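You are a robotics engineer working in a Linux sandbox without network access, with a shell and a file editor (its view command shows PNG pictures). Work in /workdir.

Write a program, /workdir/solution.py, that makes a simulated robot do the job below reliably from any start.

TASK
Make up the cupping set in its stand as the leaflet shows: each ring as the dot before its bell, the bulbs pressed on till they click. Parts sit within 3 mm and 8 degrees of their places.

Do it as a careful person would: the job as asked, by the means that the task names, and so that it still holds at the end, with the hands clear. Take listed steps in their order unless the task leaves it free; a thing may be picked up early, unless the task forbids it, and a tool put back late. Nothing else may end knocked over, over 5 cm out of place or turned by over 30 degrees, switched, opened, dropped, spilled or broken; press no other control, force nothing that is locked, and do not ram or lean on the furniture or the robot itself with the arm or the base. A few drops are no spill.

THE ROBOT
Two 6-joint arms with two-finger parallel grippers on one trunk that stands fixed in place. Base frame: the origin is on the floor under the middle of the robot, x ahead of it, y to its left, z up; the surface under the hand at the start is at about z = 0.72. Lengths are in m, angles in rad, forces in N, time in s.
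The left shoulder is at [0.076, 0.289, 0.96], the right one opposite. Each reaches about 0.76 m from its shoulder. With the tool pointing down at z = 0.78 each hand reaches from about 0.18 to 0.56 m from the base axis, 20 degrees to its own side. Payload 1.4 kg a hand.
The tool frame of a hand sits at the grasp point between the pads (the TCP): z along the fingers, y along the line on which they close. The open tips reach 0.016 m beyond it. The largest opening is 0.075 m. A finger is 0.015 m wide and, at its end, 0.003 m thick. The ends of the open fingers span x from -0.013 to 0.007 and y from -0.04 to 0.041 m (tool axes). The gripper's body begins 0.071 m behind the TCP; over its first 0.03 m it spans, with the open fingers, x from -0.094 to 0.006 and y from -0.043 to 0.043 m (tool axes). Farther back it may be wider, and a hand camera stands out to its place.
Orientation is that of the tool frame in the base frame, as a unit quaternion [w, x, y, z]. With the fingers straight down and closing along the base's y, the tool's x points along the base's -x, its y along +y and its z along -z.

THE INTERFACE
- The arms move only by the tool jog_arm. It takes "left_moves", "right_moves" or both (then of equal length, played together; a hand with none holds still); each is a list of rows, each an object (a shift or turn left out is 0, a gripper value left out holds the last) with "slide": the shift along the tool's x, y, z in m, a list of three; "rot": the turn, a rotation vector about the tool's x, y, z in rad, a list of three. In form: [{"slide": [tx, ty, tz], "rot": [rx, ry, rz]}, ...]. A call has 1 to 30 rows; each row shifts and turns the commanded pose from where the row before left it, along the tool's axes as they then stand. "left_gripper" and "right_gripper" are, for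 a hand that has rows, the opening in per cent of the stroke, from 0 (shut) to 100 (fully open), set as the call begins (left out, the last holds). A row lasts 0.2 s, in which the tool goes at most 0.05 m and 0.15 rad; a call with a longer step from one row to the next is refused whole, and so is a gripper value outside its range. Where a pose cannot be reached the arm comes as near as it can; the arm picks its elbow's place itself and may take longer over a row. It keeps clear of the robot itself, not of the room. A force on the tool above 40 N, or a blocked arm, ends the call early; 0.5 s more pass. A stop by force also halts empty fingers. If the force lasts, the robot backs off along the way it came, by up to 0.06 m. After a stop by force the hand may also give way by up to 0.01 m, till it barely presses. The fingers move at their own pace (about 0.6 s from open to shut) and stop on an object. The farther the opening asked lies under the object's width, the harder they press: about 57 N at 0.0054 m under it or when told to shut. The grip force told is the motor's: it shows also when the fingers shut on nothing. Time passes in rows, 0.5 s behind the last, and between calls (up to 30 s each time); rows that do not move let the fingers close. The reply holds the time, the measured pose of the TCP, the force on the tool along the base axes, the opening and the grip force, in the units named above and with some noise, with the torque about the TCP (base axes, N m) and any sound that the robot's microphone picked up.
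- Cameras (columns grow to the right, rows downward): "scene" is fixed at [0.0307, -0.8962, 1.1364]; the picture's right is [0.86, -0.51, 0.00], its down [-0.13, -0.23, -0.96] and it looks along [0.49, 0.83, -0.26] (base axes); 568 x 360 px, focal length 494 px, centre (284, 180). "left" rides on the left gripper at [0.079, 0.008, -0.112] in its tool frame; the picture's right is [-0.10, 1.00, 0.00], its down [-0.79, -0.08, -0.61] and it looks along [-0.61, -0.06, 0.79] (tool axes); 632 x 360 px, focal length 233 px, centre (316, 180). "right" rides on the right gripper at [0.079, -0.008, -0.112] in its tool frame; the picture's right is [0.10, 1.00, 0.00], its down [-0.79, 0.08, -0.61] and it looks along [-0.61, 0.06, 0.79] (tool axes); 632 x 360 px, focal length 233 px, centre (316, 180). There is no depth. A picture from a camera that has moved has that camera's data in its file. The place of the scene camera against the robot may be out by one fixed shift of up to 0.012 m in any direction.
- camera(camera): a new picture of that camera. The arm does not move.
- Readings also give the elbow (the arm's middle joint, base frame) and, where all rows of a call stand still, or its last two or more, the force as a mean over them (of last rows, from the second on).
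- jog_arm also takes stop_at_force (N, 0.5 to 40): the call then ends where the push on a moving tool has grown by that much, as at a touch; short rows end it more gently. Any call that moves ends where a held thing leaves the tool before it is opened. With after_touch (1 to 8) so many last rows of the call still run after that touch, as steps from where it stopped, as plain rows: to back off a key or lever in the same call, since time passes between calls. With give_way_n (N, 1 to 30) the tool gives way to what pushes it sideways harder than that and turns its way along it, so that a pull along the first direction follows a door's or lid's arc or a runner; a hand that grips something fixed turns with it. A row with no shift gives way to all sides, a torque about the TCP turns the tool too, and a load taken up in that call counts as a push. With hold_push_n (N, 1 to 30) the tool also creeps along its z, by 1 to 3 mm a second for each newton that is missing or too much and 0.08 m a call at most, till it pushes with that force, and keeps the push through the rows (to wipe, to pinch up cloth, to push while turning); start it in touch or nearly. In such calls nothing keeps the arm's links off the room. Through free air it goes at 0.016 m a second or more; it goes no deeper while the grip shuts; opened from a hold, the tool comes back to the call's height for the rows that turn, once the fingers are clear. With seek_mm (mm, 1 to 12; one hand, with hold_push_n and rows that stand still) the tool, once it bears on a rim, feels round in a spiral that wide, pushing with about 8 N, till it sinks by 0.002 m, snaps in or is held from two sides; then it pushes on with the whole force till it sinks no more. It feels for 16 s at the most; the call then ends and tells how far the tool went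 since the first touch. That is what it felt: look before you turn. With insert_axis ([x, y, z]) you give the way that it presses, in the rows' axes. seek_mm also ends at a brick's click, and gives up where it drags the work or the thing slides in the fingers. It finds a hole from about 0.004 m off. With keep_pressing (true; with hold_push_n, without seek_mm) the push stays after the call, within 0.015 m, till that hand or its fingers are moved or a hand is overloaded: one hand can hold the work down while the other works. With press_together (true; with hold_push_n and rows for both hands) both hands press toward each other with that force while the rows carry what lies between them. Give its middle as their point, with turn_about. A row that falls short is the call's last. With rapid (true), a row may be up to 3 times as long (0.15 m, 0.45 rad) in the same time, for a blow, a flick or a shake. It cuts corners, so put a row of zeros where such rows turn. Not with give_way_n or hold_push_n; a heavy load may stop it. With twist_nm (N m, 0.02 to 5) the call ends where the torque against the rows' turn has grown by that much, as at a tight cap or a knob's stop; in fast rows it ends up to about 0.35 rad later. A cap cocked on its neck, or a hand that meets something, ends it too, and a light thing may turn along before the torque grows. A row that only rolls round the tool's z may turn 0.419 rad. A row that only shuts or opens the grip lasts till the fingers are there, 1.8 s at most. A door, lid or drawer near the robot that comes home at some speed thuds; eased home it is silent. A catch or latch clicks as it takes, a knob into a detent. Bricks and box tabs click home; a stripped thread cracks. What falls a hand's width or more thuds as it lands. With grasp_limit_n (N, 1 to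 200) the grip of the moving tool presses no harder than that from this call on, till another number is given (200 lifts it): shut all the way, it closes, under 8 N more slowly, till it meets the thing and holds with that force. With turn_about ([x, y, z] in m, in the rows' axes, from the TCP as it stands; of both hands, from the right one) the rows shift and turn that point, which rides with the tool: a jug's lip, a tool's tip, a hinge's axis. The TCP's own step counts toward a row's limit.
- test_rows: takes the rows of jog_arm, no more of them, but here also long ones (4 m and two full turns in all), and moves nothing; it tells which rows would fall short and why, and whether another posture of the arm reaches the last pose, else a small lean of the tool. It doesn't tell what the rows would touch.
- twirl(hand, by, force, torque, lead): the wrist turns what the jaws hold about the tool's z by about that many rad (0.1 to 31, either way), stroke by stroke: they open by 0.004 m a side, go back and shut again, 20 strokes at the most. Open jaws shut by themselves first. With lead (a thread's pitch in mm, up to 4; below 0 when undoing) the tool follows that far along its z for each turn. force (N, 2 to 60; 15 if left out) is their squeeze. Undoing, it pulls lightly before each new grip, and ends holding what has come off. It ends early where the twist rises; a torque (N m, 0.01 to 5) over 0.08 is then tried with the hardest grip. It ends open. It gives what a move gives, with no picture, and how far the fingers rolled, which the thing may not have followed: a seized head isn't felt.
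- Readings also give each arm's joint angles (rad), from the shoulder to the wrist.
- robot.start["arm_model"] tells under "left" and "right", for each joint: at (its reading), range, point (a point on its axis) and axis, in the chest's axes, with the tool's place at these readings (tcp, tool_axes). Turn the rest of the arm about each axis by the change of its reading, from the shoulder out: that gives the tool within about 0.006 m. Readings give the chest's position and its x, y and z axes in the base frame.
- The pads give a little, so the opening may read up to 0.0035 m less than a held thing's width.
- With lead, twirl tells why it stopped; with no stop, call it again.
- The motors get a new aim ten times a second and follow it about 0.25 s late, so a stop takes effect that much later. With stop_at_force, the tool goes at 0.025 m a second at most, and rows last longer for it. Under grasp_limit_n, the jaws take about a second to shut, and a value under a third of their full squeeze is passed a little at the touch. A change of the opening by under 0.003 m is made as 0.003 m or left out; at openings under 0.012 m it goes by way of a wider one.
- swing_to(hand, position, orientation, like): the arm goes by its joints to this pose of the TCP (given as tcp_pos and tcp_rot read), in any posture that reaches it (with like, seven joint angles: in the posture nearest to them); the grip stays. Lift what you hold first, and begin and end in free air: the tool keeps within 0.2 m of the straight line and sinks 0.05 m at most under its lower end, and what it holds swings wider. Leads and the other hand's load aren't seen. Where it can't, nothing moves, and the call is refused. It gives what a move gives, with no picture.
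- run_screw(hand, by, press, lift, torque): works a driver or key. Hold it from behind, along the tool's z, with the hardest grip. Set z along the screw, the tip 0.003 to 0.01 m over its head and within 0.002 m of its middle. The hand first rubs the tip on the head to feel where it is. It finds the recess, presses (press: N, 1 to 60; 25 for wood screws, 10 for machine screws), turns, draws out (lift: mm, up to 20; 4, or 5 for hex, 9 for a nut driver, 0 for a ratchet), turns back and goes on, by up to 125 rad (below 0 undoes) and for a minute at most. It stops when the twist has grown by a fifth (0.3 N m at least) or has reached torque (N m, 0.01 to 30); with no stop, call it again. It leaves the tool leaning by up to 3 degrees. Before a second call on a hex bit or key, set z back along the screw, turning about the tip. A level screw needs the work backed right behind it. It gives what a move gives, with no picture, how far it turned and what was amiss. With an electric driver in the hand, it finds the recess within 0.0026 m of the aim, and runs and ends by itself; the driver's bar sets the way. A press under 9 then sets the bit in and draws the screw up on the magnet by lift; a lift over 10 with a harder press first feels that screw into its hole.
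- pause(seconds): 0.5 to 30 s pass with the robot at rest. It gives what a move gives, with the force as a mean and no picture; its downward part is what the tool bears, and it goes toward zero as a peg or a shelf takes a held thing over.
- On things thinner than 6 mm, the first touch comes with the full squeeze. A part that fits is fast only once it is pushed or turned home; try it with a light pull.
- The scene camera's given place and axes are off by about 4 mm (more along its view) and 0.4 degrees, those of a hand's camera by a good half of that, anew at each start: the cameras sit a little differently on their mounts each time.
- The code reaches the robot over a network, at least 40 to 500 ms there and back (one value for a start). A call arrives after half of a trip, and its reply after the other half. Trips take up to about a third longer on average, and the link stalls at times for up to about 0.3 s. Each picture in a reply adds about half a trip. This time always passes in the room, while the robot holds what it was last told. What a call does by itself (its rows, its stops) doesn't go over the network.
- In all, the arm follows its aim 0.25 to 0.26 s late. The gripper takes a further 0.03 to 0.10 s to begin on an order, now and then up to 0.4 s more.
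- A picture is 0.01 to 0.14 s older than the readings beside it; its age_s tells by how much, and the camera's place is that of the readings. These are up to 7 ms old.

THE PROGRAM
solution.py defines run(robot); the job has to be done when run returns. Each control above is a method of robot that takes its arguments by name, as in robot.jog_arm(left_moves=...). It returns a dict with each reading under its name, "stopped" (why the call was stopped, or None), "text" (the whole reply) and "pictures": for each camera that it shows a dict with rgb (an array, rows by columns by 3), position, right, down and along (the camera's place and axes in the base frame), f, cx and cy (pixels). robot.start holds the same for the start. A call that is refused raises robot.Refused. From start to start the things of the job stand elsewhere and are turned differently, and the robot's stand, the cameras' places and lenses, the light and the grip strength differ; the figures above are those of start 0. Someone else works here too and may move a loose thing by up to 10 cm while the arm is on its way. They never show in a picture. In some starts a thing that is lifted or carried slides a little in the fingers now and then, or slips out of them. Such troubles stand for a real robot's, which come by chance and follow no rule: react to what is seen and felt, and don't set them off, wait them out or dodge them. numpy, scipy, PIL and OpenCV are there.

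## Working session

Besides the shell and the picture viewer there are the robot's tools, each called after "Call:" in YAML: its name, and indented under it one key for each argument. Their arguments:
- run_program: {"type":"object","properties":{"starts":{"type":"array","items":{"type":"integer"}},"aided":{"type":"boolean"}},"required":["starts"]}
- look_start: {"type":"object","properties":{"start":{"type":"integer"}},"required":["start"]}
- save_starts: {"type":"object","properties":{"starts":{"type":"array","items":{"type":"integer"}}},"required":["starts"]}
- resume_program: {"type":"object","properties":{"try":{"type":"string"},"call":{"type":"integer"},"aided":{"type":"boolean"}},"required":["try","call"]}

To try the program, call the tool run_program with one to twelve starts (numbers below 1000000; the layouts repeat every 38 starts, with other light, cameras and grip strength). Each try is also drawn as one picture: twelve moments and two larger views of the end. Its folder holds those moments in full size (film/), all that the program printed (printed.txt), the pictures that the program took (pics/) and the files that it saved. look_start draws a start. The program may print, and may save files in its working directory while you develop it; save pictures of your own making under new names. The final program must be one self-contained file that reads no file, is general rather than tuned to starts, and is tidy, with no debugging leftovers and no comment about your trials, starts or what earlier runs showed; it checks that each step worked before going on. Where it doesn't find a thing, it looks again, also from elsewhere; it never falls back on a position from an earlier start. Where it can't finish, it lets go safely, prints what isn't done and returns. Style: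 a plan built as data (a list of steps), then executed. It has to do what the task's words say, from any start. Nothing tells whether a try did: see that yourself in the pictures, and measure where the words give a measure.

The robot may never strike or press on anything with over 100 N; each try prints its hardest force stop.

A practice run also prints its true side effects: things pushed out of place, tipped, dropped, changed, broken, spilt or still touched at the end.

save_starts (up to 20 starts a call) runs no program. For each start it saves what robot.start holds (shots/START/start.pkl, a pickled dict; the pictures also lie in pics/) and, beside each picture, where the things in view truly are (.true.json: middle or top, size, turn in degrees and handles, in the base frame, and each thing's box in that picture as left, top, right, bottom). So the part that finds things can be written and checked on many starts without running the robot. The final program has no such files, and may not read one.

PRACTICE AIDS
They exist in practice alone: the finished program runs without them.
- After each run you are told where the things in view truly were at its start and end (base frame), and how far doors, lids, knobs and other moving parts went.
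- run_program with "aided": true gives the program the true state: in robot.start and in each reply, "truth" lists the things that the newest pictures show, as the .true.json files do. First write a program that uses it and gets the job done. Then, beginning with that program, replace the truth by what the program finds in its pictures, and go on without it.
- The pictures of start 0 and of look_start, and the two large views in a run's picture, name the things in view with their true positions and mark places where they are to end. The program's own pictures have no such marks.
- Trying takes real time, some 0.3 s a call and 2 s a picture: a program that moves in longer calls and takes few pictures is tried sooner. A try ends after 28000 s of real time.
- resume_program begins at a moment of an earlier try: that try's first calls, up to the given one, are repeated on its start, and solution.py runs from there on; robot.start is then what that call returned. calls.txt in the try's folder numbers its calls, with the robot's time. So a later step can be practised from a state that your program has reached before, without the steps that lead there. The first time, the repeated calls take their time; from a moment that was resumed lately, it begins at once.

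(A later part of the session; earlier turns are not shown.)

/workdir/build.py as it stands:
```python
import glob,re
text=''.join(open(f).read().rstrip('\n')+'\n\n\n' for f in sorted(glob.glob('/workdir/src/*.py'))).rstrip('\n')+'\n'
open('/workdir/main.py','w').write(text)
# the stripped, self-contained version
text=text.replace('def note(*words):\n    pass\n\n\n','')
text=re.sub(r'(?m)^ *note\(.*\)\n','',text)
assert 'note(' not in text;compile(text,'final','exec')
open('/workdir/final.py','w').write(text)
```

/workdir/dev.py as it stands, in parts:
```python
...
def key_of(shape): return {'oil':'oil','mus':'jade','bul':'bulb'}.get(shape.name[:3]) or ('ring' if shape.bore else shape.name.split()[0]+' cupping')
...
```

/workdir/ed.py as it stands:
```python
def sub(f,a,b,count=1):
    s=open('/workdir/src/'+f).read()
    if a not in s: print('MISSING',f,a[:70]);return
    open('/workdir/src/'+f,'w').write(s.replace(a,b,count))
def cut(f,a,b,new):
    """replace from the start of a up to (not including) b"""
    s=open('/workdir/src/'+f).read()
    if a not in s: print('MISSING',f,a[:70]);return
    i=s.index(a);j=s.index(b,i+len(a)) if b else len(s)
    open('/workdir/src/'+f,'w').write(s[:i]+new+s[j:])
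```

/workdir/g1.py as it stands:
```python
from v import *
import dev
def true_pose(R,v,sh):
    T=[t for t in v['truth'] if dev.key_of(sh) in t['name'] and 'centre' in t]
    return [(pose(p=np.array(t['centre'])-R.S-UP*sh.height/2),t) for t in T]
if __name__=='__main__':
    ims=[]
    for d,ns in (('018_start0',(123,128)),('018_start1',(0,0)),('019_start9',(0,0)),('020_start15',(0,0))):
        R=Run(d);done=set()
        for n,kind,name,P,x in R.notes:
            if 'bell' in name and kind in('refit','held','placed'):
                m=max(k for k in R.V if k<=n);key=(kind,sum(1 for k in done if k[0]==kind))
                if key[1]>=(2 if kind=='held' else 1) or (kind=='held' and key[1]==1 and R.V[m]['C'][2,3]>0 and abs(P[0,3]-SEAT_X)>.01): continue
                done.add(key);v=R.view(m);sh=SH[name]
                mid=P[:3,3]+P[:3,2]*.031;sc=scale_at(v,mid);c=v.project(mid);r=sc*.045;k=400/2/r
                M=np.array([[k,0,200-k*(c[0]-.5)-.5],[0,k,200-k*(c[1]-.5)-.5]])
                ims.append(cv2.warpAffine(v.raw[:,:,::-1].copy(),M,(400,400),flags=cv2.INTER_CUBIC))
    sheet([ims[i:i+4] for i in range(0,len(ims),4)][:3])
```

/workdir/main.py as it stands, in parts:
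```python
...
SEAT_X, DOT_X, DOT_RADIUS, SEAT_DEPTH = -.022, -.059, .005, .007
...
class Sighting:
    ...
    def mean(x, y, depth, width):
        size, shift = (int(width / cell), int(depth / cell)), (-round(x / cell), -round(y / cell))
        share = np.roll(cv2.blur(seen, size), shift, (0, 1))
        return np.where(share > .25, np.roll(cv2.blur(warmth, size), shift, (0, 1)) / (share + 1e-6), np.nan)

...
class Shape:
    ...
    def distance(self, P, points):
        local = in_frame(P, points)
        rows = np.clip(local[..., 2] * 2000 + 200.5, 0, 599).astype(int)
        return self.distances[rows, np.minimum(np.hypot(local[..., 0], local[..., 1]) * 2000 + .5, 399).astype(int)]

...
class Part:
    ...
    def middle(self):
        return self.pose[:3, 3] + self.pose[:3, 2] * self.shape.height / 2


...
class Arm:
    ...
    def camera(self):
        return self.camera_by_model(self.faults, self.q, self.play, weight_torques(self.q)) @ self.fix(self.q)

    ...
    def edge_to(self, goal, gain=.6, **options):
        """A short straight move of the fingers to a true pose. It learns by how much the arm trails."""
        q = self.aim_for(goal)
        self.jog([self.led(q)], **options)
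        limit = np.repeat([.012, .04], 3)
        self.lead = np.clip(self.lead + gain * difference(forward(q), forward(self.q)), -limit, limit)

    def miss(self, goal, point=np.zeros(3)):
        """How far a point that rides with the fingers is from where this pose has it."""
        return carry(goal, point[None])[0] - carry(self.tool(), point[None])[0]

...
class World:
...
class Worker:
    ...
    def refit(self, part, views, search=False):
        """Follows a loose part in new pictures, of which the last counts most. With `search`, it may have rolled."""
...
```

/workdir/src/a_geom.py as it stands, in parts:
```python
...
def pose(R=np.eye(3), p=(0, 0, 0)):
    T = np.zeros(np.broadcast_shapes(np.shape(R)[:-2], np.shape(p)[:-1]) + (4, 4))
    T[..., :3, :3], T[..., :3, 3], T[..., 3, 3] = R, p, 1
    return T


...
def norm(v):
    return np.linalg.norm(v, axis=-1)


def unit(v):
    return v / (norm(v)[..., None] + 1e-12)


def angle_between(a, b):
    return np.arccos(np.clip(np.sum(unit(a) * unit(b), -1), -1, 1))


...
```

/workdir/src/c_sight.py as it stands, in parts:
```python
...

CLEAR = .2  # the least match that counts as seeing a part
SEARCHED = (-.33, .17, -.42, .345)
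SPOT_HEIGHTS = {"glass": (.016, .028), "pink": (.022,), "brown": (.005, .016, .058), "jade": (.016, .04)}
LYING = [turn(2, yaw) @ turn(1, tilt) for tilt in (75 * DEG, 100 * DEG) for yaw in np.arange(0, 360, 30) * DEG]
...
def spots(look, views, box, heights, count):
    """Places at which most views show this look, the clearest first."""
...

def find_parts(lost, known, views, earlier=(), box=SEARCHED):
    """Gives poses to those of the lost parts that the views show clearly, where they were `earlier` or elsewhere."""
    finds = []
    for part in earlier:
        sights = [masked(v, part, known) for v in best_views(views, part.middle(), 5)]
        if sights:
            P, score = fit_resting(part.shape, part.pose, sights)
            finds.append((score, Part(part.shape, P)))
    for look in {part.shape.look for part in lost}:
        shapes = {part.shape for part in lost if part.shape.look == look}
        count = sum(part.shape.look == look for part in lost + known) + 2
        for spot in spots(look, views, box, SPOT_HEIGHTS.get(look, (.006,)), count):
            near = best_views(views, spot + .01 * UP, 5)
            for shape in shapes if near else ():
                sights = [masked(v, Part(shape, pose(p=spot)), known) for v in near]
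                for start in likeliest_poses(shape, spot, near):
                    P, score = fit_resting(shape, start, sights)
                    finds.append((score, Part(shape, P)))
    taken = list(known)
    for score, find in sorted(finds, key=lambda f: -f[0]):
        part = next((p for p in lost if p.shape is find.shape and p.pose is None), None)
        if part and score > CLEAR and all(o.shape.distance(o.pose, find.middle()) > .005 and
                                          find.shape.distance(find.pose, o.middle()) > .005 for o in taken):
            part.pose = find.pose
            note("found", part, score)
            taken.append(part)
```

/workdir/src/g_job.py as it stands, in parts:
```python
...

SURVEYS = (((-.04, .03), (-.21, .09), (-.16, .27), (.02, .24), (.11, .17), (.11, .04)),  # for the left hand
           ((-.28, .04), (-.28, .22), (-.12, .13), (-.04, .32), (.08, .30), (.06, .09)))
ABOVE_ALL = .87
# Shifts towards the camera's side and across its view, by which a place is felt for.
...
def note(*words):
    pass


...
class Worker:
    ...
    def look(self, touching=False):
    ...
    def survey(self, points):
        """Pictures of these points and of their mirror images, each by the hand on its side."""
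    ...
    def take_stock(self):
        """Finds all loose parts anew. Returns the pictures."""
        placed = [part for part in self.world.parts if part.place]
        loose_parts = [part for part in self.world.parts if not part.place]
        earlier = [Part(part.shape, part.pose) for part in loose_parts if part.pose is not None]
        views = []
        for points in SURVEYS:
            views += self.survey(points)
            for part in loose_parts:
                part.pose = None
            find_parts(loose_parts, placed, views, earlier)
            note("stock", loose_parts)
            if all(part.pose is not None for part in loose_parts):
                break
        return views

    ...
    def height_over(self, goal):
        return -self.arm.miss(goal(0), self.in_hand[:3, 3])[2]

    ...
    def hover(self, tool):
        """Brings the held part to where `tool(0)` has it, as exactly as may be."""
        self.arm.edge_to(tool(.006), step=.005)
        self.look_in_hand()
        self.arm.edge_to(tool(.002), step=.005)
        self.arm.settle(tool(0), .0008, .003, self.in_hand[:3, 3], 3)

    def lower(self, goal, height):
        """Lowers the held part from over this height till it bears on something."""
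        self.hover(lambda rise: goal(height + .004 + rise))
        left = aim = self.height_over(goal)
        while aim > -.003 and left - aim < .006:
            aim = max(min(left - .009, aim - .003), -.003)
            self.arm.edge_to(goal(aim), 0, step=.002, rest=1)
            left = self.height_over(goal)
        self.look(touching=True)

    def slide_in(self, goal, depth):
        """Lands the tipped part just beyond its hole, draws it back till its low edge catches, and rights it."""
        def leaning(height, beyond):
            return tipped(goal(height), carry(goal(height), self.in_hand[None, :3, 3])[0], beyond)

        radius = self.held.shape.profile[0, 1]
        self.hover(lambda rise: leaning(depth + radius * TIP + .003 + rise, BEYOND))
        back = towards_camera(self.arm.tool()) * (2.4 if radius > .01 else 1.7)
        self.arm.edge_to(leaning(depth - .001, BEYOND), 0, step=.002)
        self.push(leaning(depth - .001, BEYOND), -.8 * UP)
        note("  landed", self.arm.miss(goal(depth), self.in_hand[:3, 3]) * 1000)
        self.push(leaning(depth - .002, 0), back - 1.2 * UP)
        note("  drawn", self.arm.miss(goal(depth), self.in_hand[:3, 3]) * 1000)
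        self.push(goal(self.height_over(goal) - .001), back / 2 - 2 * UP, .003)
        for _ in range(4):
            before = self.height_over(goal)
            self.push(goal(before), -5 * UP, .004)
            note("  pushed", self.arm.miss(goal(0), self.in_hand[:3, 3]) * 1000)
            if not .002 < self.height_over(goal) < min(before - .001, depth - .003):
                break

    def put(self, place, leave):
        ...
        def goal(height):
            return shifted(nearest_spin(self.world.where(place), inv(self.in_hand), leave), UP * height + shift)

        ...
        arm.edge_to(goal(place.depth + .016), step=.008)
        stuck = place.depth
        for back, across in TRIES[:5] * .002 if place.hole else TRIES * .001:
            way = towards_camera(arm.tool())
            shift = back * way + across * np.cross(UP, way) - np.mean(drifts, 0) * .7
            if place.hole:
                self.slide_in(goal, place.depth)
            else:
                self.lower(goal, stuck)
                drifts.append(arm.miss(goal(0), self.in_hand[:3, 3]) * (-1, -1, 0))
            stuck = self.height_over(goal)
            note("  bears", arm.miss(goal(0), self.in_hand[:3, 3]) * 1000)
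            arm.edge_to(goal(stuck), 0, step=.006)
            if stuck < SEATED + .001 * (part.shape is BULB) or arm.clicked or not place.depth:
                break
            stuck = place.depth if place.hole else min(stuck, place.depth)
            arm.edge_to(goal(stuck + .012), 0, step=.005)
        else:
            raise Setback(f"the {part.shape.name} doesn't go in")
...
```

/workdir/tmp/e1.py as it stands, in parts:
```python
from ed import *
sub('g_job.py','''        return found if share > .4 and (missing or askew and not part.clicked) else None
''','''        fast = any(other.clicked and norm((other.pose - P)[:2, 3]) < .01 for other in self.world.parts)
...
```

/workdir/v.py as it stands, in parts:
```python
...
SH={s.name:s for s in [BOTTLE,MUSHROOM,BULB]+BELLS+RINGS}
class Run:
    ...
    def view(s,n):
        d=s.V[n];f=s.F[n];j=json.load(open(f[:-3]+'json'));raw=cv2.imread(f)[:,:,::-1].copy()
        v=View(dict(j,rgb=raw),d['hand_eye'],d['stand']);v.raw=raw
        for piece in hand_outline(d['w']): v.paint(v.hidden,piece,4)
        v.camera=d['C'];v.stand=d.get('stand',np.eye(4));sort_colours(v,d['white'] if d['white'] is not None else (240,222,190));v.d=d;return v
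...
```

```bash
cd /workdir && cat src/h_steps.py; cat solution_wrapper.py; cat dev.py
```

```text
# ---------------------------------------------------------------- the plan

RING_HEIGHT, BULB_HEIGHT = .040, .0505  # over the bell's foot
MOST_MOVES, MOST_SETBACKS = 60, 10


@dataclass(eq=False)
class Step:
    """Put a part of this shape in this place, or press it home there. A stage's steps may be taken in any order."""
    stage: int
    action: str
    name: str
    shape: Shape
    place: Place

    def part(self, world):
        return next((part for part in world.parts if part.place is self.place), None)

    def done(self, world):
        part = self.part(world)
        return part is not None and (part.clicked or self.action == "put")


def ring_order(views):
    """For each seat, the ring that has the colour of its dot."""
    scores = np.zeros((4, 4))
    for view, (i, y), (k, ring) in itertools.product(views, enumerate(SEAT_Y), enumerate(RINGS)):
        pixels = view.project(carry(view.stand, (DOT_X, y, STAND_Z) + .002 * circle(6)))
        scores[i, k] += np.mean(view.sample(evidence(view, ring.look), pixels) * view.open_at(pixels))
    return [RINGS[k] for k in linear_sum_assignment(-scores)[1]]


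def make_plan(rings):
    def in_hole(x, y, depth):
        return Place(pose(p=(x, y, STAND_Z - depth)), depth, hole=True)

    def on_bell(bell, y, height):
        return Place(pose(p=(SEAT_X, y, STAND_Z - SEAT_DEPTH + height)), bell.height - height)

    plan = [Step(1, "put", "the oil bottle in its hole", BOTTLE, in_hole(*BOTTLE_HOLE[:2], .016)),
            Step(2, "put", "the mushroom in its hole", MUSHROOM, in_hole(*MUSHROOM_HOLE[:2], .015))]
    for bell, ring, y in zip(BELLS, rings, SEAT_Y):
        top = on_bell(bell, y, BULB_HEIGHT)
        plan += [Step(3, "put", f"the {bell.name} in its seat", bell, in_hole(SEAT_X, y, SEAT_DEPTH)),
                 Step(4, "put", f"the {ring.name} on the {bell.name}", ring, on_bell(bell, y, RING_HEIGHT)),
                 Step(5, "put", f"a bulb on the {bell.name}", BULB, top),
                 Step(6, "press", f"the bulb on the {bell.name} till it clicks", BULB, top)]
    return sorted(plan, key=lambda step: step.stage)


def early_move(world, arms, steps):
    """A move to make first, if a part behind the stand will be hard to get at once others stand in their holes."""
    pairs = [(part, step.place) for step in steps if step.place.hole
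             for part in world.but().parts if part.shape is step.shape and not part.place]
    for part, place in pairs:
        if part.shape is not steps[0].shape and part.middle()[0] > STAND[0]:
            ahead = [BOTTLE] if part.shape is MUSHROOM else [BOTTLE, MUSHROOM] + BELLS
            others = [(p, at) for p, at in pairs if p is not part and p.shape in ahead]
            later = world.but(*[p for p, _ in others])
            later.parts += [Part(p.shape, world.where(at), at) for p, at in others]
            then = transfers(later, arms, part, [place])[0].cost
            if then > AWKWARD:
                first, cost = detour(world, later, arms, part, place)
                if cost < then - .5:
                    return first
    return None


def putting_move(world, arms, steps):
    """The move that does the easiest of these steps, or makes it easier."""
    parts = [p for p in world.but().parts if not p.place and any(p.shape is step.shape for step in steps)]
    options, costs = {}, np.full((len(parts), len(steps)), 1000.0)
    for i, part in enumerate(parts):
        fitting = [k for k, step in enumerate(steps) if step.shape is part.shape]
        for k, transfer in zip(fitting, transfers(world, arms, part, [steps[k].place for k in fitting])):
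            options[i, k], costs[i, k] = transfer, min(transfer.cost, 20)
    pairs = [pair for pair in zip(*linear_sum_assignment(costs)) if pair in options]
    if not pairs:
        raise Setback(f"the {steps[0].shape.name} can't be found")
    pair = min(pairs, key=lambda pair: costs[pair])
    return options[pair] if costs[pair] < AWKWARD else easier_move(world, arms, options[pair])


def next_move(worker, left):
    """What to do next about the steps that are left, and how."""
    world, arms = worker.world, worker.arms
    steps = [step for step in left if step.stage == left[0].stage]
    if steps[0].action == "press":
        moves = [pressing_move(world, arms, step.part(world)) for step in steps]
        action, transfer = worker.press, min(moves, key=lambda t: t.cost + 2 * (t.arm is not worker.arm))
    else:
        early = early_move(world, arms, left) if steps[0].stage < 3 else None
        action, transfer = worker.move, early or putting_move(world, arms, steps)
    if not np.isfinite(transfer.cost):
        raise Setback(f"the {transfer.part.shape.name} can't be reached")
    return action, transfer


def execute(worker, plan):
    """Works through the plan. After a setback the hand is freed and everything is looked at anew."""
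    world, setbacks, upset = worker.world, 0, False
    for _ in range(MOST_MOVES):
        transfer = None
        try:
            if upset:
                worker.free_hand()
                worker.check_stand(worker.take_stock())
                upset = False
            left = [step for step in plan if not step.done(world)]
            if not left:
                worker.check_stand(worker.survey(SURVEYS[0][:1]))
                return
            action, transfer = next_move(worker, left)
            action(transfer)
        except Setback as setback:
            note("SETBACK", str(setback))
            print("setback:", setback)
            if transfer:
                world.mishaps.append((transfer.arm, transfer.leave if worker.held else transfer.take))
            setbacks, upset = setbacks + 1, True
            if setbacks > MOST_SETBACKS:
                break
    if upset:
        worker.free_hand()


def run(robot):
    worker, plan = Worker(robot), []
    try:
        plan = make_plan(ring_order(worker.first_look()))
        execute(worker, plan)
    except Setback as setback:
        print("can't go on:", setback)
    with contextlib.suppress(Setback):
        worker.park()
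    for step in plan:
        if not step.done(worker.world):
            print("not done:", step.action, step.name)
    if not plan:
        print("not done: any part of the cupping set")
import sys; sys.path.insert(0,'/workdir')
import main,dev
def run(robot): dev.run_logged(main,robot)
import pickle,time,numpy as np,cv2,traceback
np.set_printoptions(precision=1,suppress=True,linewidth=170)
class Logged:
    """records every call"""
    def __init__(s,r): s._r=r;s.start=r.start;s.Refused=r.Refused;s.n=0;s.t=0;s.truth=[];s.calls=[];s.views=[];s.f=open('out.txt','w');s.S=None;s.notes=[];s.stand=None;s.known={}
    def __getattr__(s,n):
        f=getattr(s._r,n)
        def g(**k):
            r=f(**k);s.n+=1;s.t=r.get('time',s.t)
            if n=='camera':
                s.truth=r.get('truth') or []
                for t in s.truth:
                    if t['name']=='cupping stand' and 'centre' in t:
                        if s.S is None: s.S=np.array(t['centre'])*[1,1,0]
                        now=(tuple(t['centre']),t.get('yaw'))
                        if s.stand and now!=s.stand: s.say('  STAND truly',(t['centre']-s.S)[:2]*1000,t.get('yaw'))
                        s.stand=now
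            else:
                extra=[l for l in r['text'].split('\n') if not l.startswith(('time','left_','right_','chest','left joints','right joints','truth','stops so far')) and l.strip()]
                if extra or r['stopped']: s.say('  call',r['stopped'] or ' | '.join(extra)[:200])
            s.calls.append((n,{a:b for a,b in k.items()},{a:b for a,b in r.items() if a not in('pictures','text')}));return r
        return g
    def say(s,*a): print('%d %.0fs'%(s.n,s.t),*a,file=s.f,flush=True)
    def save(s): pickle.dump((s.calls,s.views,s.notes,s.S),open('log.pkl','wb'))
def key_of(shape): return {'oil':'oil','mus':'jade','bul':'bulb'}.get(shape.name[:3]) or ('ring' if shape.bore else shape.name.split()[0]+' cupping')
def hook(M,R):
    init=M.Worker.__init__
    def init2(W,r): R.W=W;init(W,r)
    M.Worker.__init__=init2
    def against(part,P,truth=None):
        mid=P[:3,3]+P[:3,2]*part.shape.height/2
        T=[t for t in truth or R.truth if key_of(part.shape) in t['name'] and 'centre' in t]
        s='at %s t%.0f'%((mid-(0,0,.72))*1000,M.angle_between(P[:3,2],M.UP)/M.DEG)
        if T and R.S is not None:
            t=min(T,key=lambda t:M.norm(t['centre']-R.S-mid));s+=' err %s true t%d'%((mid+R.S-t['centre'])*1000,t['tilt'])
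        return s
    def note(kind,*a):
        W=R.W;arm=W.arm
        if kind=='look':
            v,seen,touching=a
            if R.views and M.norm(R.views[-1]['stand'][:2,3]-v.stand[:2,3])>.0001: R.say('  stand now',v.stand[:2,3]*1000,'%.1f'%(v.stand[1,0]*57.3))
            R.views.append(dict(n=R.n,h=arm.side,w=arm.width,q=arm.q.copy(),hand_eye=arm.hand_eye,C=v.camera,stand=v.stand,fitted=seen.good(),counts=(seen.fitting,seen.in_sight),touching=touching,white=arm.white,truth=R.truth,f=v.f,in_hand=W.in_hand if W.held else None,grip=W.hold.grip if W.held else None,held=W.held.shape.name if W.held else None,parts=[(p.shape.name,p.pose,p.place is not None) for p in W.world.parts]))
            if not seen.good(): R.say('  stand not fitted',seen.fitting,seen.in_sight)
        elif kind=='found': a[0].score=a[1]
        elif kind=='stock':
            truth=[t for v in R.views[-14:] for t in v['truth']]
            for p in a[0]:
                if p.pose is None: R.say('  LOST',p.shape.name)
                else: R.say('  stock',p.shape.name,against(p,p.pose,truth),'%.2f'%p.score)
        elif kind=='=====':
            t=a[0];l=lambda X:'%.0f/%.0f'%(np.arccos(-X[2,2])/M.DEG,t.arm.joints_for(X)[2]/M.DEG)
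            R.say(kind,t.part.shape.name,t.arm.side,'grip %.0f'%(t.hold.grip[2]*1000),l(t.take),l(t.leave),'to',t.place.pose[:2,3]*1000,'cost %.1f cpu %.0f'%(t.cost,time.process_time()))
        elif a and isinstance(a[0],M.Part):
            R.notes.append((R.n,kind,a[0].shape.name,a[1],a[2:]))
            x=''
            if kind=='held': x='hand %s %s'%((W.in_hand[:3,3]+W.in_hand[:3,2]*a[0].shape.height/2)*1000,W.in_hand[:3,2]*57.3)
            R.say(kind,a[0].shape.name,against(a[0],a[1]),'%d/%d'%a[2:4],'%.2f %.1f'%a[4],x)
        else: R.say(kind,*[('%s %s'%(x[:3,3]*1000,x[:3,2]*57.3) if isinstance(x,np.ndarray) and x.shape==(4,4) else round(x,4) if isinstance(x,float) else x) for x in a])
    M.note=note
def run_logged(M,robot,run=None):
    R=Logged(robot);hook(M,R)
    try: (run or M.run)(R)
    except Exception: R.say(traceback.format_exc());print('CRASH')
    finally: R.say('END cpu %.0f'%time.process_time());R.save()
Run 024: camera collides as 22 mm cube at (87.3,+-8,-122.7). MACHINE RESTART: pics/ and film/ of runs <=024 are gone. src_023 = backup
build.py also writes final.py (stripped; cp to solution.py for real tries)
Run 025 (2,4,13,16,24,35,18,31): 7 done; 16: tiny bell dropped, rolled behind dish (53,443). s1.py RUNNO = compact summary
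```

```bash
cd /workdir && cat s3.py s1.py s2.py h1.py p1.py; python s3.py 023 025
```

```text
import re,sys,glob,numpy as np,collections
S=collections.defaultdict(list)
for r in sys.argv[1:]:
  for f in sorted(glob.glob('runs/%s_start*/out.txt'%r)):
    for l in open(f):
        m=re.match(r'(\d+) \d+s +stock (.*?) at \[(.*?)\] t(\d+) err \[(.*?)\] true t(\d+) (\S+)',l)
        if m: S[m[2].split()[-1]].append((f.split('/')[1],int(m[1]),np.linalg.norm(np.array(m[5].split(),float)),int(m[4]),int(m[6]),float(m[7])))
        elif 'LOST' in l: print(f.split('/')[1],l.strip())
for k,v in S.items():
    ok=[x[5] for x in v if x[2]<5];print(k,len(ok),np.percentile(ok,[0,1,5,50]).round(2),'bad:',' '.join('%s:%d(e%.0f t%d/%d %.2f)'%x for x in v if (x[2]>=5 or abs(x[3]-x[4])>12) and not(x[0]=='025_start16' and x[1]>312))[:900])
import re,sys,glob
for f in sorted(glob.glob('runs/%s/out.txt'%(sys.argv[1] if '_' in sys.argv[1] else sys.argv[1]+'_start*'))):
    o=[];cur=None;clicks=0
    for l in open(f):
        w=l.split()
        if len(w)<3: continue
        if w[2]=='=====':
            m=re.match(r'(\d+) \d+s ===== (.*?) (left|right) grip (\d+) (\d+)/\S+ (\d+)/\S+ to \[(.*?)\] cost (\S+)',l);x=float(m[7].split()[0])
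            cur=[m[1],('' if x in(-22,44) else '>')+m[2][:3],m[3][0]+m[5]+','+m[6],m[8],0,0];o.append(cur)
        elif w[2]=='bears' and cur: cur[4]+=1
        elif w[2]=='press' and cur: cur[5]=w[3]
        elif w[2]=='SETBACK': o.append('!%s %s!'%(w[0],' '.join(w[3:])[:60]))
        elif 'Traceback' in l: o.append('CRASH')
        elif w[2]=='END': o.append(l.strip())
        clicks+='snap' in l
    al=len(sys.argv)>2
    print(f.split('/')[1][9:],'clicks',clicks,' '.join(x if isinstance(x,str) else ('P%s'%x[5] if x[5] else '%s:%s(%s %s)x%d'%tuple(x[:5])) for x in o if al or isinstance(x,str) or x[5] or x[4]!=1 or x[1][0]=='>'))
# per try: estimated miss and true offset of the held part's foot from the true target
import re,sys,glob,pickle,numpy as np
from main import *
import dev
np.set_printoptions(precision=1,suppress=True,linewidth=170)
SH={s.name:s for s in [BOTTLE,MUSHROOM,BULB]+BELLS+RINGS}
def tries(d):
    c,V,N,S=pickle.load(open(d+'/log.pkl','rb'));V={v['n']:v for v in V};out=[]
    for l in open(d+'/out.txt'):
        w=l.split()
        if len(w)>2 and w[2]=='=====': head=w[0]+' '+' '.join(w[3:]).split(' to ')[0];k=0
        if len(w)>2 and w[2]=='bears':
            v=V[int(w[0])];sh=SH[v['held']];miss=np.array(l.split('[')[1].split(']')[0].split(),float)
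            tool=v['C']@inv(v['hand_eye']);P=tool@v['in_hand'];mid=Part(sh,P).middle()
            T=[t for t in v['truth'] if dev.key_of(sh) in t['name'] and 'centre' in t]
            if not T: continue
            t=min(T,key=lambda t:norm(t['centre']-S-mid));yaw,tilt=t['yaw']*DEG+np.pi,t['tilt']*DEG
            B=[b for u in V.values() if u['n']<=v['n'] and u['n']>v['n']-12 for b in u['truth'] if 'bell' in b['name'] and 'centre' in b and norm((b['centre']-S-mid)[:2])<.015]
            back=towards_camera(tool);A=np.array([back,np.cross(UP,back),UP])
            out.append(dict(head=head,k=k,n=v['n'],sh=sh,miss=-A@miss,err=A@(mid+S-t['centre'])*1000,tilt=t['tilt'],est=np.arccos(P[2,2])/DEG,rel=A@(np.array(t['centre'])-B[-1]['centre'])*1000 if B else None,fit=v['counts'],lean=np.arccos(-tool[2,2])/DEG,d=d));k+=1
    return out
if __name__=='__main__':
    for a in sys.argv[1:]:
        r,*ns=a.split(':');last=None
        for t in tries('runs/'+r):
            if t['head'].split()[0] in ns:
                if t['head']!=last: print(r,t['head']);last=t['head']
                print('   ',t['n'],'foot est',t['miss'],'mid err',t['err'],'true mid-bell',t['rel'],'tilt',t['tilt'],'%.0f'%t['est'],t['fit'])
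import re,sys,glob,numpy as np,collections
S=collections.defaultdict(list)
for f in sorted(glob.glob('runs/%s_start*/out.txt'%sys.argv[1])):
    for l in open(f):
        m=re.match(r'(\d+) \d+s (held|refit|placed) (.*?) at \[(.*?)\] t(\d+) err \[(.*?)\] true t(\d+) (-?\d+)/(-?\d+) (\S+) (\S+)',l)
        if m:
            k=m[3].split()[-1];e=np.array(m[6].split(),float);S[m[2],k].append((f.split('/')[1][9:],int(m[1]),np.linalg.norm(e[:2]),e[2],int(m[5])-int(m[7]),int(m[8]),int(m[9]),float(m[10])))
for k,v in sorted(S.items()):
    a=np.array([x[2:] for x in v]);p=lambda c:np.percentile(c,[5,50,95]).round(1)
    print(k,len(v),'xy',p(a[:,0]),'z',p(a[:,1]),'dt',p(a[:,2]),'score',p(a[:,3]))
    if len(sys.argv)>2 and k[0] in sys.argv[2] and k[1] in sys.argv[2]:
        print('   ',' '.join('%s:%d(%.0f,%.0f,%d;%d/%d)'%x[:7] for x in v if x[2]>2.5 or abs(x[3])>2.5 or abs(x[4])>5))
from sim import *
import sys
class Wk:
    move='move';press='press'
def trial(s,verbose=False):
    w,arms,S=setup(s);out=[];t0=time.time();W=Wk();W.world,W.arms,W.arm=w,arms,arms[0]
    for p,r in zip([p for p in w.parts if p.shape.bore],RINGS): p.shape=r
    plan=make_plan(RINGS)
    for it in range(28):
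        left=[x for x in plan if not x.done(w)]
        if not left: break
        try: action,t=next_move(W,left)
        except Setback as e:
            out.append('!'+str(e))
            for x in [x for x in left if x.stage==left[0].stage][:1]:
                p=next((p for p in w.parts if p.shape is x.shape and not p.place),None) or x.part(w)
                if p is None: plan.remove(x);continue
                p.place=x.place;p.pose=w.where(x.place);p.clicked=x.action=='press'
            continue
        l=lambda X:np.arccos(-X[2,2])/DEG
        out.append('%s%s:%s%d,%d(%.1f)'%('P' if action=='press' else '' if t.place.depth else '>',t.part.shape.name[:3],t.arm.side[0],l(t.take),l(t.leave),t.cost))
        t.part.pose=w.where(t.place);W.arm=t.arm;t.part.clicked=action=='press'
        if t.place.depth: t.part.place=t.place
    print(s,len(w.parts),'%.0fs'%(time.time()-t0),' '.join(o for o in out if verbose or o[0] in '>!' or float(o.split('(')[1][:-1])>2.9),flush=True)
if __name__=='__main__':
    for s in sys.argv[1:]: trial(int(s.rstrip('v')),s[-1]=='v')
bottle 14 [0.43 0.44 0.46 0.56] bad: 
mushroom 16 [0.43 0.43 0.44 0.64] bad: 
bell 64 [0.47 0.5  0.54 0.67] bad: 025_start16:312(e60 t101/100 0.22)
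ring 108 [0.51 0.52 0.59 0.76] bad: 
bulb 123 [0.62 0.64 0.69 0.78] bad: 
```

```bash
cd /workdir && cat g4.py sim.py; ls runs | tail -20; du -sh runs; df -h . | tail -1
```

```text
# refit test: from the truth + 2 mm, in every logged refit view
from g1 import *
import collections
rng=np.random.default_rng(0);out=collections.defaultdict(list)
def parts_of(w): return [Part(SH[n],P,pl) for n,P,pl in w['parts']]
for d in sys.argv[1:]:
    R=Run(d)
    for n,kind,name,P0,x in R.notes:
        if kind!='refit' or name=='bulb': continue
        m=max(k for k in R.V if k<=n);w=R.V[m];sh=SH[name];T=true_pose(R,w,sh)
        if not T: continue
        P,t=min(T,key=lambda a:norm(a[0][:3,3]-P0[:3,3]))
        if norm(P[:3,3]-P0[:3,3])>.02: continue
        parts=parts_of(w);part=min((p for p in parts if p.shape is sh),key=lambda p:norm(p.pose[:3,3]-P[:3,3]))
        v=R.view(m);start=shifted(P if t['tilt']<2 else P0,np.r_[rng.normal(size=2)*.0015,0])
        Q,score=fit_resting(sh,start,[masked(v,part,parts)],(.006, .005, .004, .003, .002, .0015))
        e=(Q[:3,3]+Q[:3,2]*sh.height/2+R.S-t['centre'])*1000;u=unit((v.camera[:3,3]-P[:3,3])*(1,1,0))
        tl=angle_between(Q[:3,2],UP)/DEG
        out[name if 'ring' not in name else 'ring'].append((e@u,e@np.cross(UP,u),score*100))
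        if abs(tl-t['tilt'])>3 or norm(e)>2.5: print(d,n,name,'tilt %.0f true %d'%(tl,t['tilt']),e,'%.2f'%score)
for k,a in out.items(): print(k,len(a),'mean',np.mean(a,0),'sd',np.std(a,0),'min score',np.min(a,0)[2])
# offline stand-ins for planning tests
from main import *
def bend(a,b): return Rotation.from_rotvec(unit(np.cross(a,b))*angle_between(a,b)).as_matrix()
import json,pickle,time
np.set_printoptions(precision=3,suppress=True,linewidth=170)
def part_pose(t,shape,S):
    yaw,tilt=t['yaw']*DEG,t['tilt']*DEG
    a=np.array([np.sin(tilt)*np.cos(yaw+YAWOFF),np.sin(tilt)*np.sin(yaw+YAWOFF),np.cos(tilt)])
    return pose(bend(UP,a) if tilt else np.eye(3),np.array(t['centre'])-S-a*shape.height/2)
YAWOFF=np.pi
def layout(s):
    T={}
    for c in ['scene','left','right']:
        for t in json.load(open(f'shots/{s}/pics/000_{c}.true.json'))['things']:
            if 'centre' in t and 'yaw' in t: T[(t['name'],tuple(t['centre']))]=t
    return list(T.values())
def shape_of(n):
    if 'bell' in n: return [b for b in BELLS if b.name.split()[0]==n.split()[0]][0]
    return {'size ring':RINGS[0],'suction bulb':BULB,'glide oil bottle':BOTTLE,'jade mushroom':MUSHROOM}.get(n)
def stand_of(T):
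    for t in T:
        if t['name']=='cupping stand': return np.array(t['centre'])*[1,1,0]
        if t['name']=='parts board': return np.array(t['centre'])*[1,1,0]-[.005,0,0]
STANDS={2:(56,4),3:(56,4),4:(56,-11),5:(56,9),9:(51,-11),10:(51,-1),13:(56,-6),14:(56,-1),16:(56,-11),17:(51,-1),20:(56,4),21:(51,-6),24:(56,9),26:(56,-11),28:(51,-1),29:(51,-1),31:(56,4),32:(56,-1),33:(56,-6),34:(56,-6),37:(56,4)}
def stand_at(s): return np.r_[STANDS[s%38],0]/100 if s%38 in STANDS else stand_of(layout(s%38))
def setup(s):
    T=layout(s);S=stand_at(s);w=World([])
    w.parts=[Part(shape_of(t['name']),part_pose(t,shape_of(t['name']),S)) for t in T if shape_of(t['name'])]
    class R: start=pickle.load(open(f'shots/{s}/start.pkl','rb'))
    arms=[Arm(R,h) for h in SIDES]
    for a in arms: a.base=shifted(a.home,-S)
    return w,arms,S
021_start0
021_start1
021_start15
021_start18
021_start22
021_start9
022_start0
023_start0
023_start1
023_start22
023_start9
024_start0
025_start13
025_start16
025_start18
025_start2
025_start24
025_start31
025_start35
025_start4
1.1G	runs
/dev/vda        252G  2.7G   79G   4% /
```

```bash
cd /workdir && cp -r src src_025 && cat > tmp/e.py <<'EOF'
from ed import *
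# 1 lost parts
sub('c_sight.py','''CLEAR = .2  # the least match that counts as seeing a part
SEARCHED = (-.33, .17, -.42, .345)
''','''CLEAR, SURE = .2, .33  # the least match that counts as seeing a part where it should be, and as finding one
''')
sub('c_sight.py','def find_parts(lost, known, views, earlier=(), box=SEARCHED):','def find_parts(lost, known, views, earlier, box, spare):')
sub('c_sight.py','''where they were `earlier` or elsewhere."""''','''where they were `earlier` or in the box.

    It examines `spare` more spots than there are parts of each look."""''')
sub('c_sight.py','for part in lost + known) + 2','for part in lost + known) + spare')
sub('c_sight.py','''        if part and score > CLEAR and all(o.shape.distance(o.pose, find.middle()) > .005 and
                                          find.shape''','''        if part and score > SURE and all(o.shape.distance(o.pose, find.middle()) > .005 and
                                         find.shape''')
cut('g_job.py','SURVEYS = ','ABOVE_ALL','''# Ever wider searches: the points that the left hand looks at, the ground that is searched, and the spare spots.
SURVEYS = ((((-.04, .03), (-.21, .09), (-.16, .27), (.02, .24), (.11, .17), (.11, .04)), (-.33, .17, -.42, .345), 2),
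           (((-.28, .04), (-.28, .22), (-.12, .13), (-.04, .32), (.08, .30), (.06, .09)), (-.38, .18, -.42, .42), 3),
           (((-.3, .38), (-.22, .5), (-.12, .42), (-.02, .55), (.08, .42), (.1, .52)), (-.38, .2, -.62, .62), 6))
''')
cut('g_job.py','''        earlier = [Part(part.shape, part.pose) for part in loose_parts''','''            note("stock"''','''        views, earlier = [], []
        for points, box, spare in SURVEYS:
            views += self.survey(points)
            earlier += [Part(part.shape, part.pose) for part in loose_parts if part.pose is not None]
            for part in loose_parts:
                part.pose = None
            find_parts(loose_parts, placed, views, earlier, box, spare)
''')
sub('h_steps.py','worker.survey(SURVEYS[0][:1])','worker.survey([(SEAT_X, .03)])')
# 2 lower
cut('g_job.py','    def lower(self','    def slide_in','''    def lower(self, goal, height):
        """Lowers the held part from over this height till it bears on something. Returns its drift before it touched."""
        arm, aim = self.arm, height - .001
        self.hover(lambda rise: goal(height + .004 + rise))
        arm.edge_to(goal(aim), 0, step=.002, rest=1)
        drift = np.clip(arm.miss(goal(0), self.in_hand[:3, 3]), -.002, .002) * (-1, -1, 0)
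        while aim > -.003 and self.height_over(goal) - aim < .006:
            aim = max(min(self.height_over(goal) - .009, aim - .003), -.003)
            arm.edge_to(goal(aim), 0, step=.002, rest=1)
        self.look(touching=True)
        return drift

''')
sub('g_job.py','''                self.lower(goal, stuck)
                drifts.append(arm.miss(goal(0), self.in_hand[:3, 3]) * (-1, -1, 0))
''','''                drifts.append(self.lower(goal, stuck))
                note("  drift", drifts[-1] * 1000)
''')
EOF
PYTHONPATH=. python tmp/e.py && python build.py && cat g1.py && (time python g4.py runs/025_start{2,4,13,24,35,18,31} 2>&1 | tail -30)
```

```text
from v import *
import dev
def true_pose(R,v,sh):
    T=[t for t in v['truth'] if dev.key_of(sh) in t['name'] and 'centre' in t]
    return [(pose(p=np.array(t['centre'])-R.S-UP*sh.height/2),t) for t in T]
if __name__=='__main__':
    ims=[]
    for d,ns in (('018_start0',(123,128)),('018_start1',(0,0)),('019_start9',(0,0)),('020_start15',(0,0))):
        R=Run(d);done=set()
        for n,kind,name,P,x in R.notes:
            if 'bell' in name and kind in('refit','held','placed'):
                m=max(k for k in R.V if k<=n);key=(kind,sum(1 for k in done if k[0]==kind))
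                if key[1]>=(2 if kind=='held' else 1) or (kind=='held' and key[1]==1 and R.V[m]['C'][2,3]>0 and abs(P[0,3]-SEAT_X)>.01): continue
                done.add(key);v=R.view(m);sh=SH[name]
                mid=P[:3,3]+P[:3,2]*.031;sc=scale_at(v,mid);c=v.project(mid);r=sc*.045;k=400/2/r
                M=np.array([[k,0,200-k*(c[0]-.5)-.5],[0,k,200-k*(c[1]-.5)-.5]])
                ims.append(cv2.warpAffine(v.raw[:,:,::-1].copy(),M,(400,400),flags=cv2.INTER_CUBIC))
    sheet([ims[i:i+4] for i in range(0,len(ims),4)][:3])
Traceback (most recent call last):
  File "/workdir/g4.py", line 7, in <module>
    R=Run(d)
  File "/workdir/v.py", line 7, in __init__
    s.d=glob.glob(f'/workdir/runs/{d}')[0];s.calls,V,s.notes,s.S=pickle.load(open(s.d+'/log.pkl','rb'));s.V={v['n']:v for v in V}
        ~~~~~~~~~~~~~~~~~~~~~~~~~~~~~~~^^^
IndexError: list index out of range
real	0m1.822s
user	0m1.822s
sys	0m0.185s
```

```bash
cd /workdir && cat v.py && cat > r1.py <<'EOF'
# replay of the refit sequences; errors against the truth
from v import *
import dev,collections,main
class W: refit=Worker.refit
def seqs(d):
    R=Run(d);cur=None;out=[]
    heads=[int(l.split()[0]) for l in open(R.d+'/out.txt') if ' ===== ' in l]+[10**6]
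    for a,b in zip(heads,heads[1:]):
        ns=[(n,name,P) for n,kind,name,P,x in R.notes if kind=='refit' and a<n<=b]
        if not ns: continue
        ms=sorted(k for k in R.V if ns[0][0]<=k<=ns[-1][0])
        out.append((ns[0][1],ms,ns[0][2]))
    return R,out
def test(d):
    R,S=seqs(d);res=[]
    for name,ms,P0 in S:
        w=R.V[ms[0]];parts=[Part(SH[n],P,pl) for n,P,pl in w['parts'] if P is not None];sh=SH[name]
        part=min((p for p in parts if p.shape is sh),key=lambda p:norm(p.pose[:3,3]-P0[:3,3]))
        wk=W();wk.world=World(parts);views=[];es=[]
        try:
            for k,m in enumerate(ms):
                views.append(R.view(m));wk.refit(part,views,k==0)
                T=[t for t in R.V[m]['truth'] if dev.key_of(sh) in t['name'] and 'centre' in t]
                if T: t=min(T,key=lambda t:norm(t['centre']-R.S-part.middle()))
                u=unit((views[-1].camera[:3,3]-part.middle())*(1,1,0));e=(part.middle()+R.S-t['centre'])*1000
                es.append((e@u,e@np.cross(UP,u),e[2],angle_between(part.pose[:3,2],UP)/DEG-t['tilt']))
        except Setback as s: print(d,ms,s);continue
        res.append((d,ms[-1],name.split()[-1],es[0],es[-1]))
    return res
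if __name__=='__main__':
    from multiprocessing import Pool
    res=sum(Pool(2).map(test,sys.argv[1:]),[])
    for k in sorted({r[2] for r in res}):
        a=np.array([r[3] for r in res if r[2]==k]);b=np.array([r[4] for r in res if r[2]==k])
        print(k,len(a),'first',a.mean(0),a.std(0),'last',b.mean(0),b.std(0))
    for r in res:
        if norm(np.array(r[4][:3]))>2.6 or abs(r[4][3])>6: print(r[:3],np.array(r[3]),np.array(r[4]))
EOF
time python r1.py 025_start{2,4,13,24,35,18,31}
```

```text
from dbg import *
import pickle,sys,glob,json
np.set_printoptions(precision=1,suppress=True,linewidth=170)
SH={s.name:s for s in [BOTTLE,MUSHROOM,BULB]+BELLS+RINGS}
class Run:
    def __init__(s,d):
        s.d=glob.glob(f'/workdir/runs/{d}')[0];s.calls,V,s.notes,s.S=pickle.load(open(s.d+'/log.pkl','rb'));s.V={v['n']:v for v in V}
        files=sorted((f for f in glob.glob(s.d+'/pics/*.png') if '/000_' not in f),key=lambda f:int(f.split('/')[-1].split('_')[0]));s.F=dict(zip([i+1 for i,c in enumerate(s.calls) if c[0]=='camera'],files))
    def view(s,n):
        d=s.V[n];f=s.F[n];j=json.load(open(f[:-3]+'json'));raw=cv2.imread(f)[:,:,::-1].copy()
        v=View(dict(j,rgb=raw),d['hand_eye'],d['stand']);v.raw=raw
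        for piece in hand_outline(d['w']): v.paint(v.hidden,piece,4)
        v.camera=d['C'];v.stand=d.get('stand',np.eye(4));sort_colours(v,d['white'] if d['white'] is not None else (240,222,190));v.d=d;return v
if __name__=='__main__':
    R=Run(sys.argv[1]);a,b=map(int,sys.argv[2:4]);ims=[];kinds=sys.argv[4].split(',') if len(sys.argv)>4 else None
    for n,kind,name,P,x in R.notes:
        if a<=n<=b and (not kinds or kind in kinds):
            m=max(k for k in R.V if k<=n);v=R.view(m);ims.append(crop(v,SH[name],P,size=300,text=f'{n} {kind} {name}',raw=v.raw))
    sheet([ims[i:i+6] for i in range(0,len(ims),6)])
bell 37 first [-0.1  0.   0.2  0.4] [0.8 0.5 0.6 1.7] last [-0.8  0.2  0.  -0.1] [1.3 0.8 0.4 1.6]
bottle 7 first [ 0.1  0.6 -0.   0. ] [0.9 0.4 0.  0. ] last [-0.2  0.4 -0.   0. ] [1.1 0.3 0.  0. ]
bulb 34 first [ 0.1  0.2  0.5 -0.3] [0.5 0.5 0.4 1.6] last [-0.5  0.3  0.2 -0.2] [0.9 0.6 0.4 1.3]
mushroom 10 first [-0.4 -0.4 -0.   0. ] [0.7 0.6 0.  0. ] last [-1.8 -0.  -0.   0. ] [2.5 0.5 0.  0. ]
ring 29 first [-0.1  0.3  0.2  0.9] [0.5 0.6 0.9 5.2] last [-0.1  0.3  0.2  0.9] [0.6 0.6 1.  5.2]
('025_start2', 66, 'bell') [-0.9 -0.1 -0.   0. ] [-5.9  3.9 -0.   0. ]
('025_start2', 96, 'bottle') [-2.1 -0.4 -0.   0. ] [-2.6  0.2 -0.   0. ]
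('025_start4', 38, 'mushroom') [-0.7  0.3 -0.   0. ] [-3.7 -0.1 -0.   0. ]
('025_start13', 154, 'mushroom') [-1.1  0.3 -0.   0. ] [-7.2 -0.2 -0.   0. ]
('025_start13', 885, 'bulb') [-0.7  0.   0.5  0. ] [-2.7  0.   0.5  0. ]
('025_start13', 946, 'bulb') [ 0.1  0.3  0.8 -1.2] [-2.6  0.5  0.1  0.9]
('025_start24', 133, 'mushroom') [-1.7 -0.3 -0.   0. ] [-2.9 -0.5 -0.   0. ]
('025_start24', 311, 'ring') [ 1.9 -0.5  5.2 28.5] [ 1.9 -0.5  5.2 28.5]
('025_start18', 73, 'mushroom') [-0.5 -0.8 -0.   0. ] [-4.1  0.   0.   0. ]
('025_start18', 152, 'bell') [-0.3  0.1  0.4 -1. ] [ 1.2  0.5 -1.  -7. ]
real	0m21.688s
user	0m36.264s
sys	0m0.682s
```

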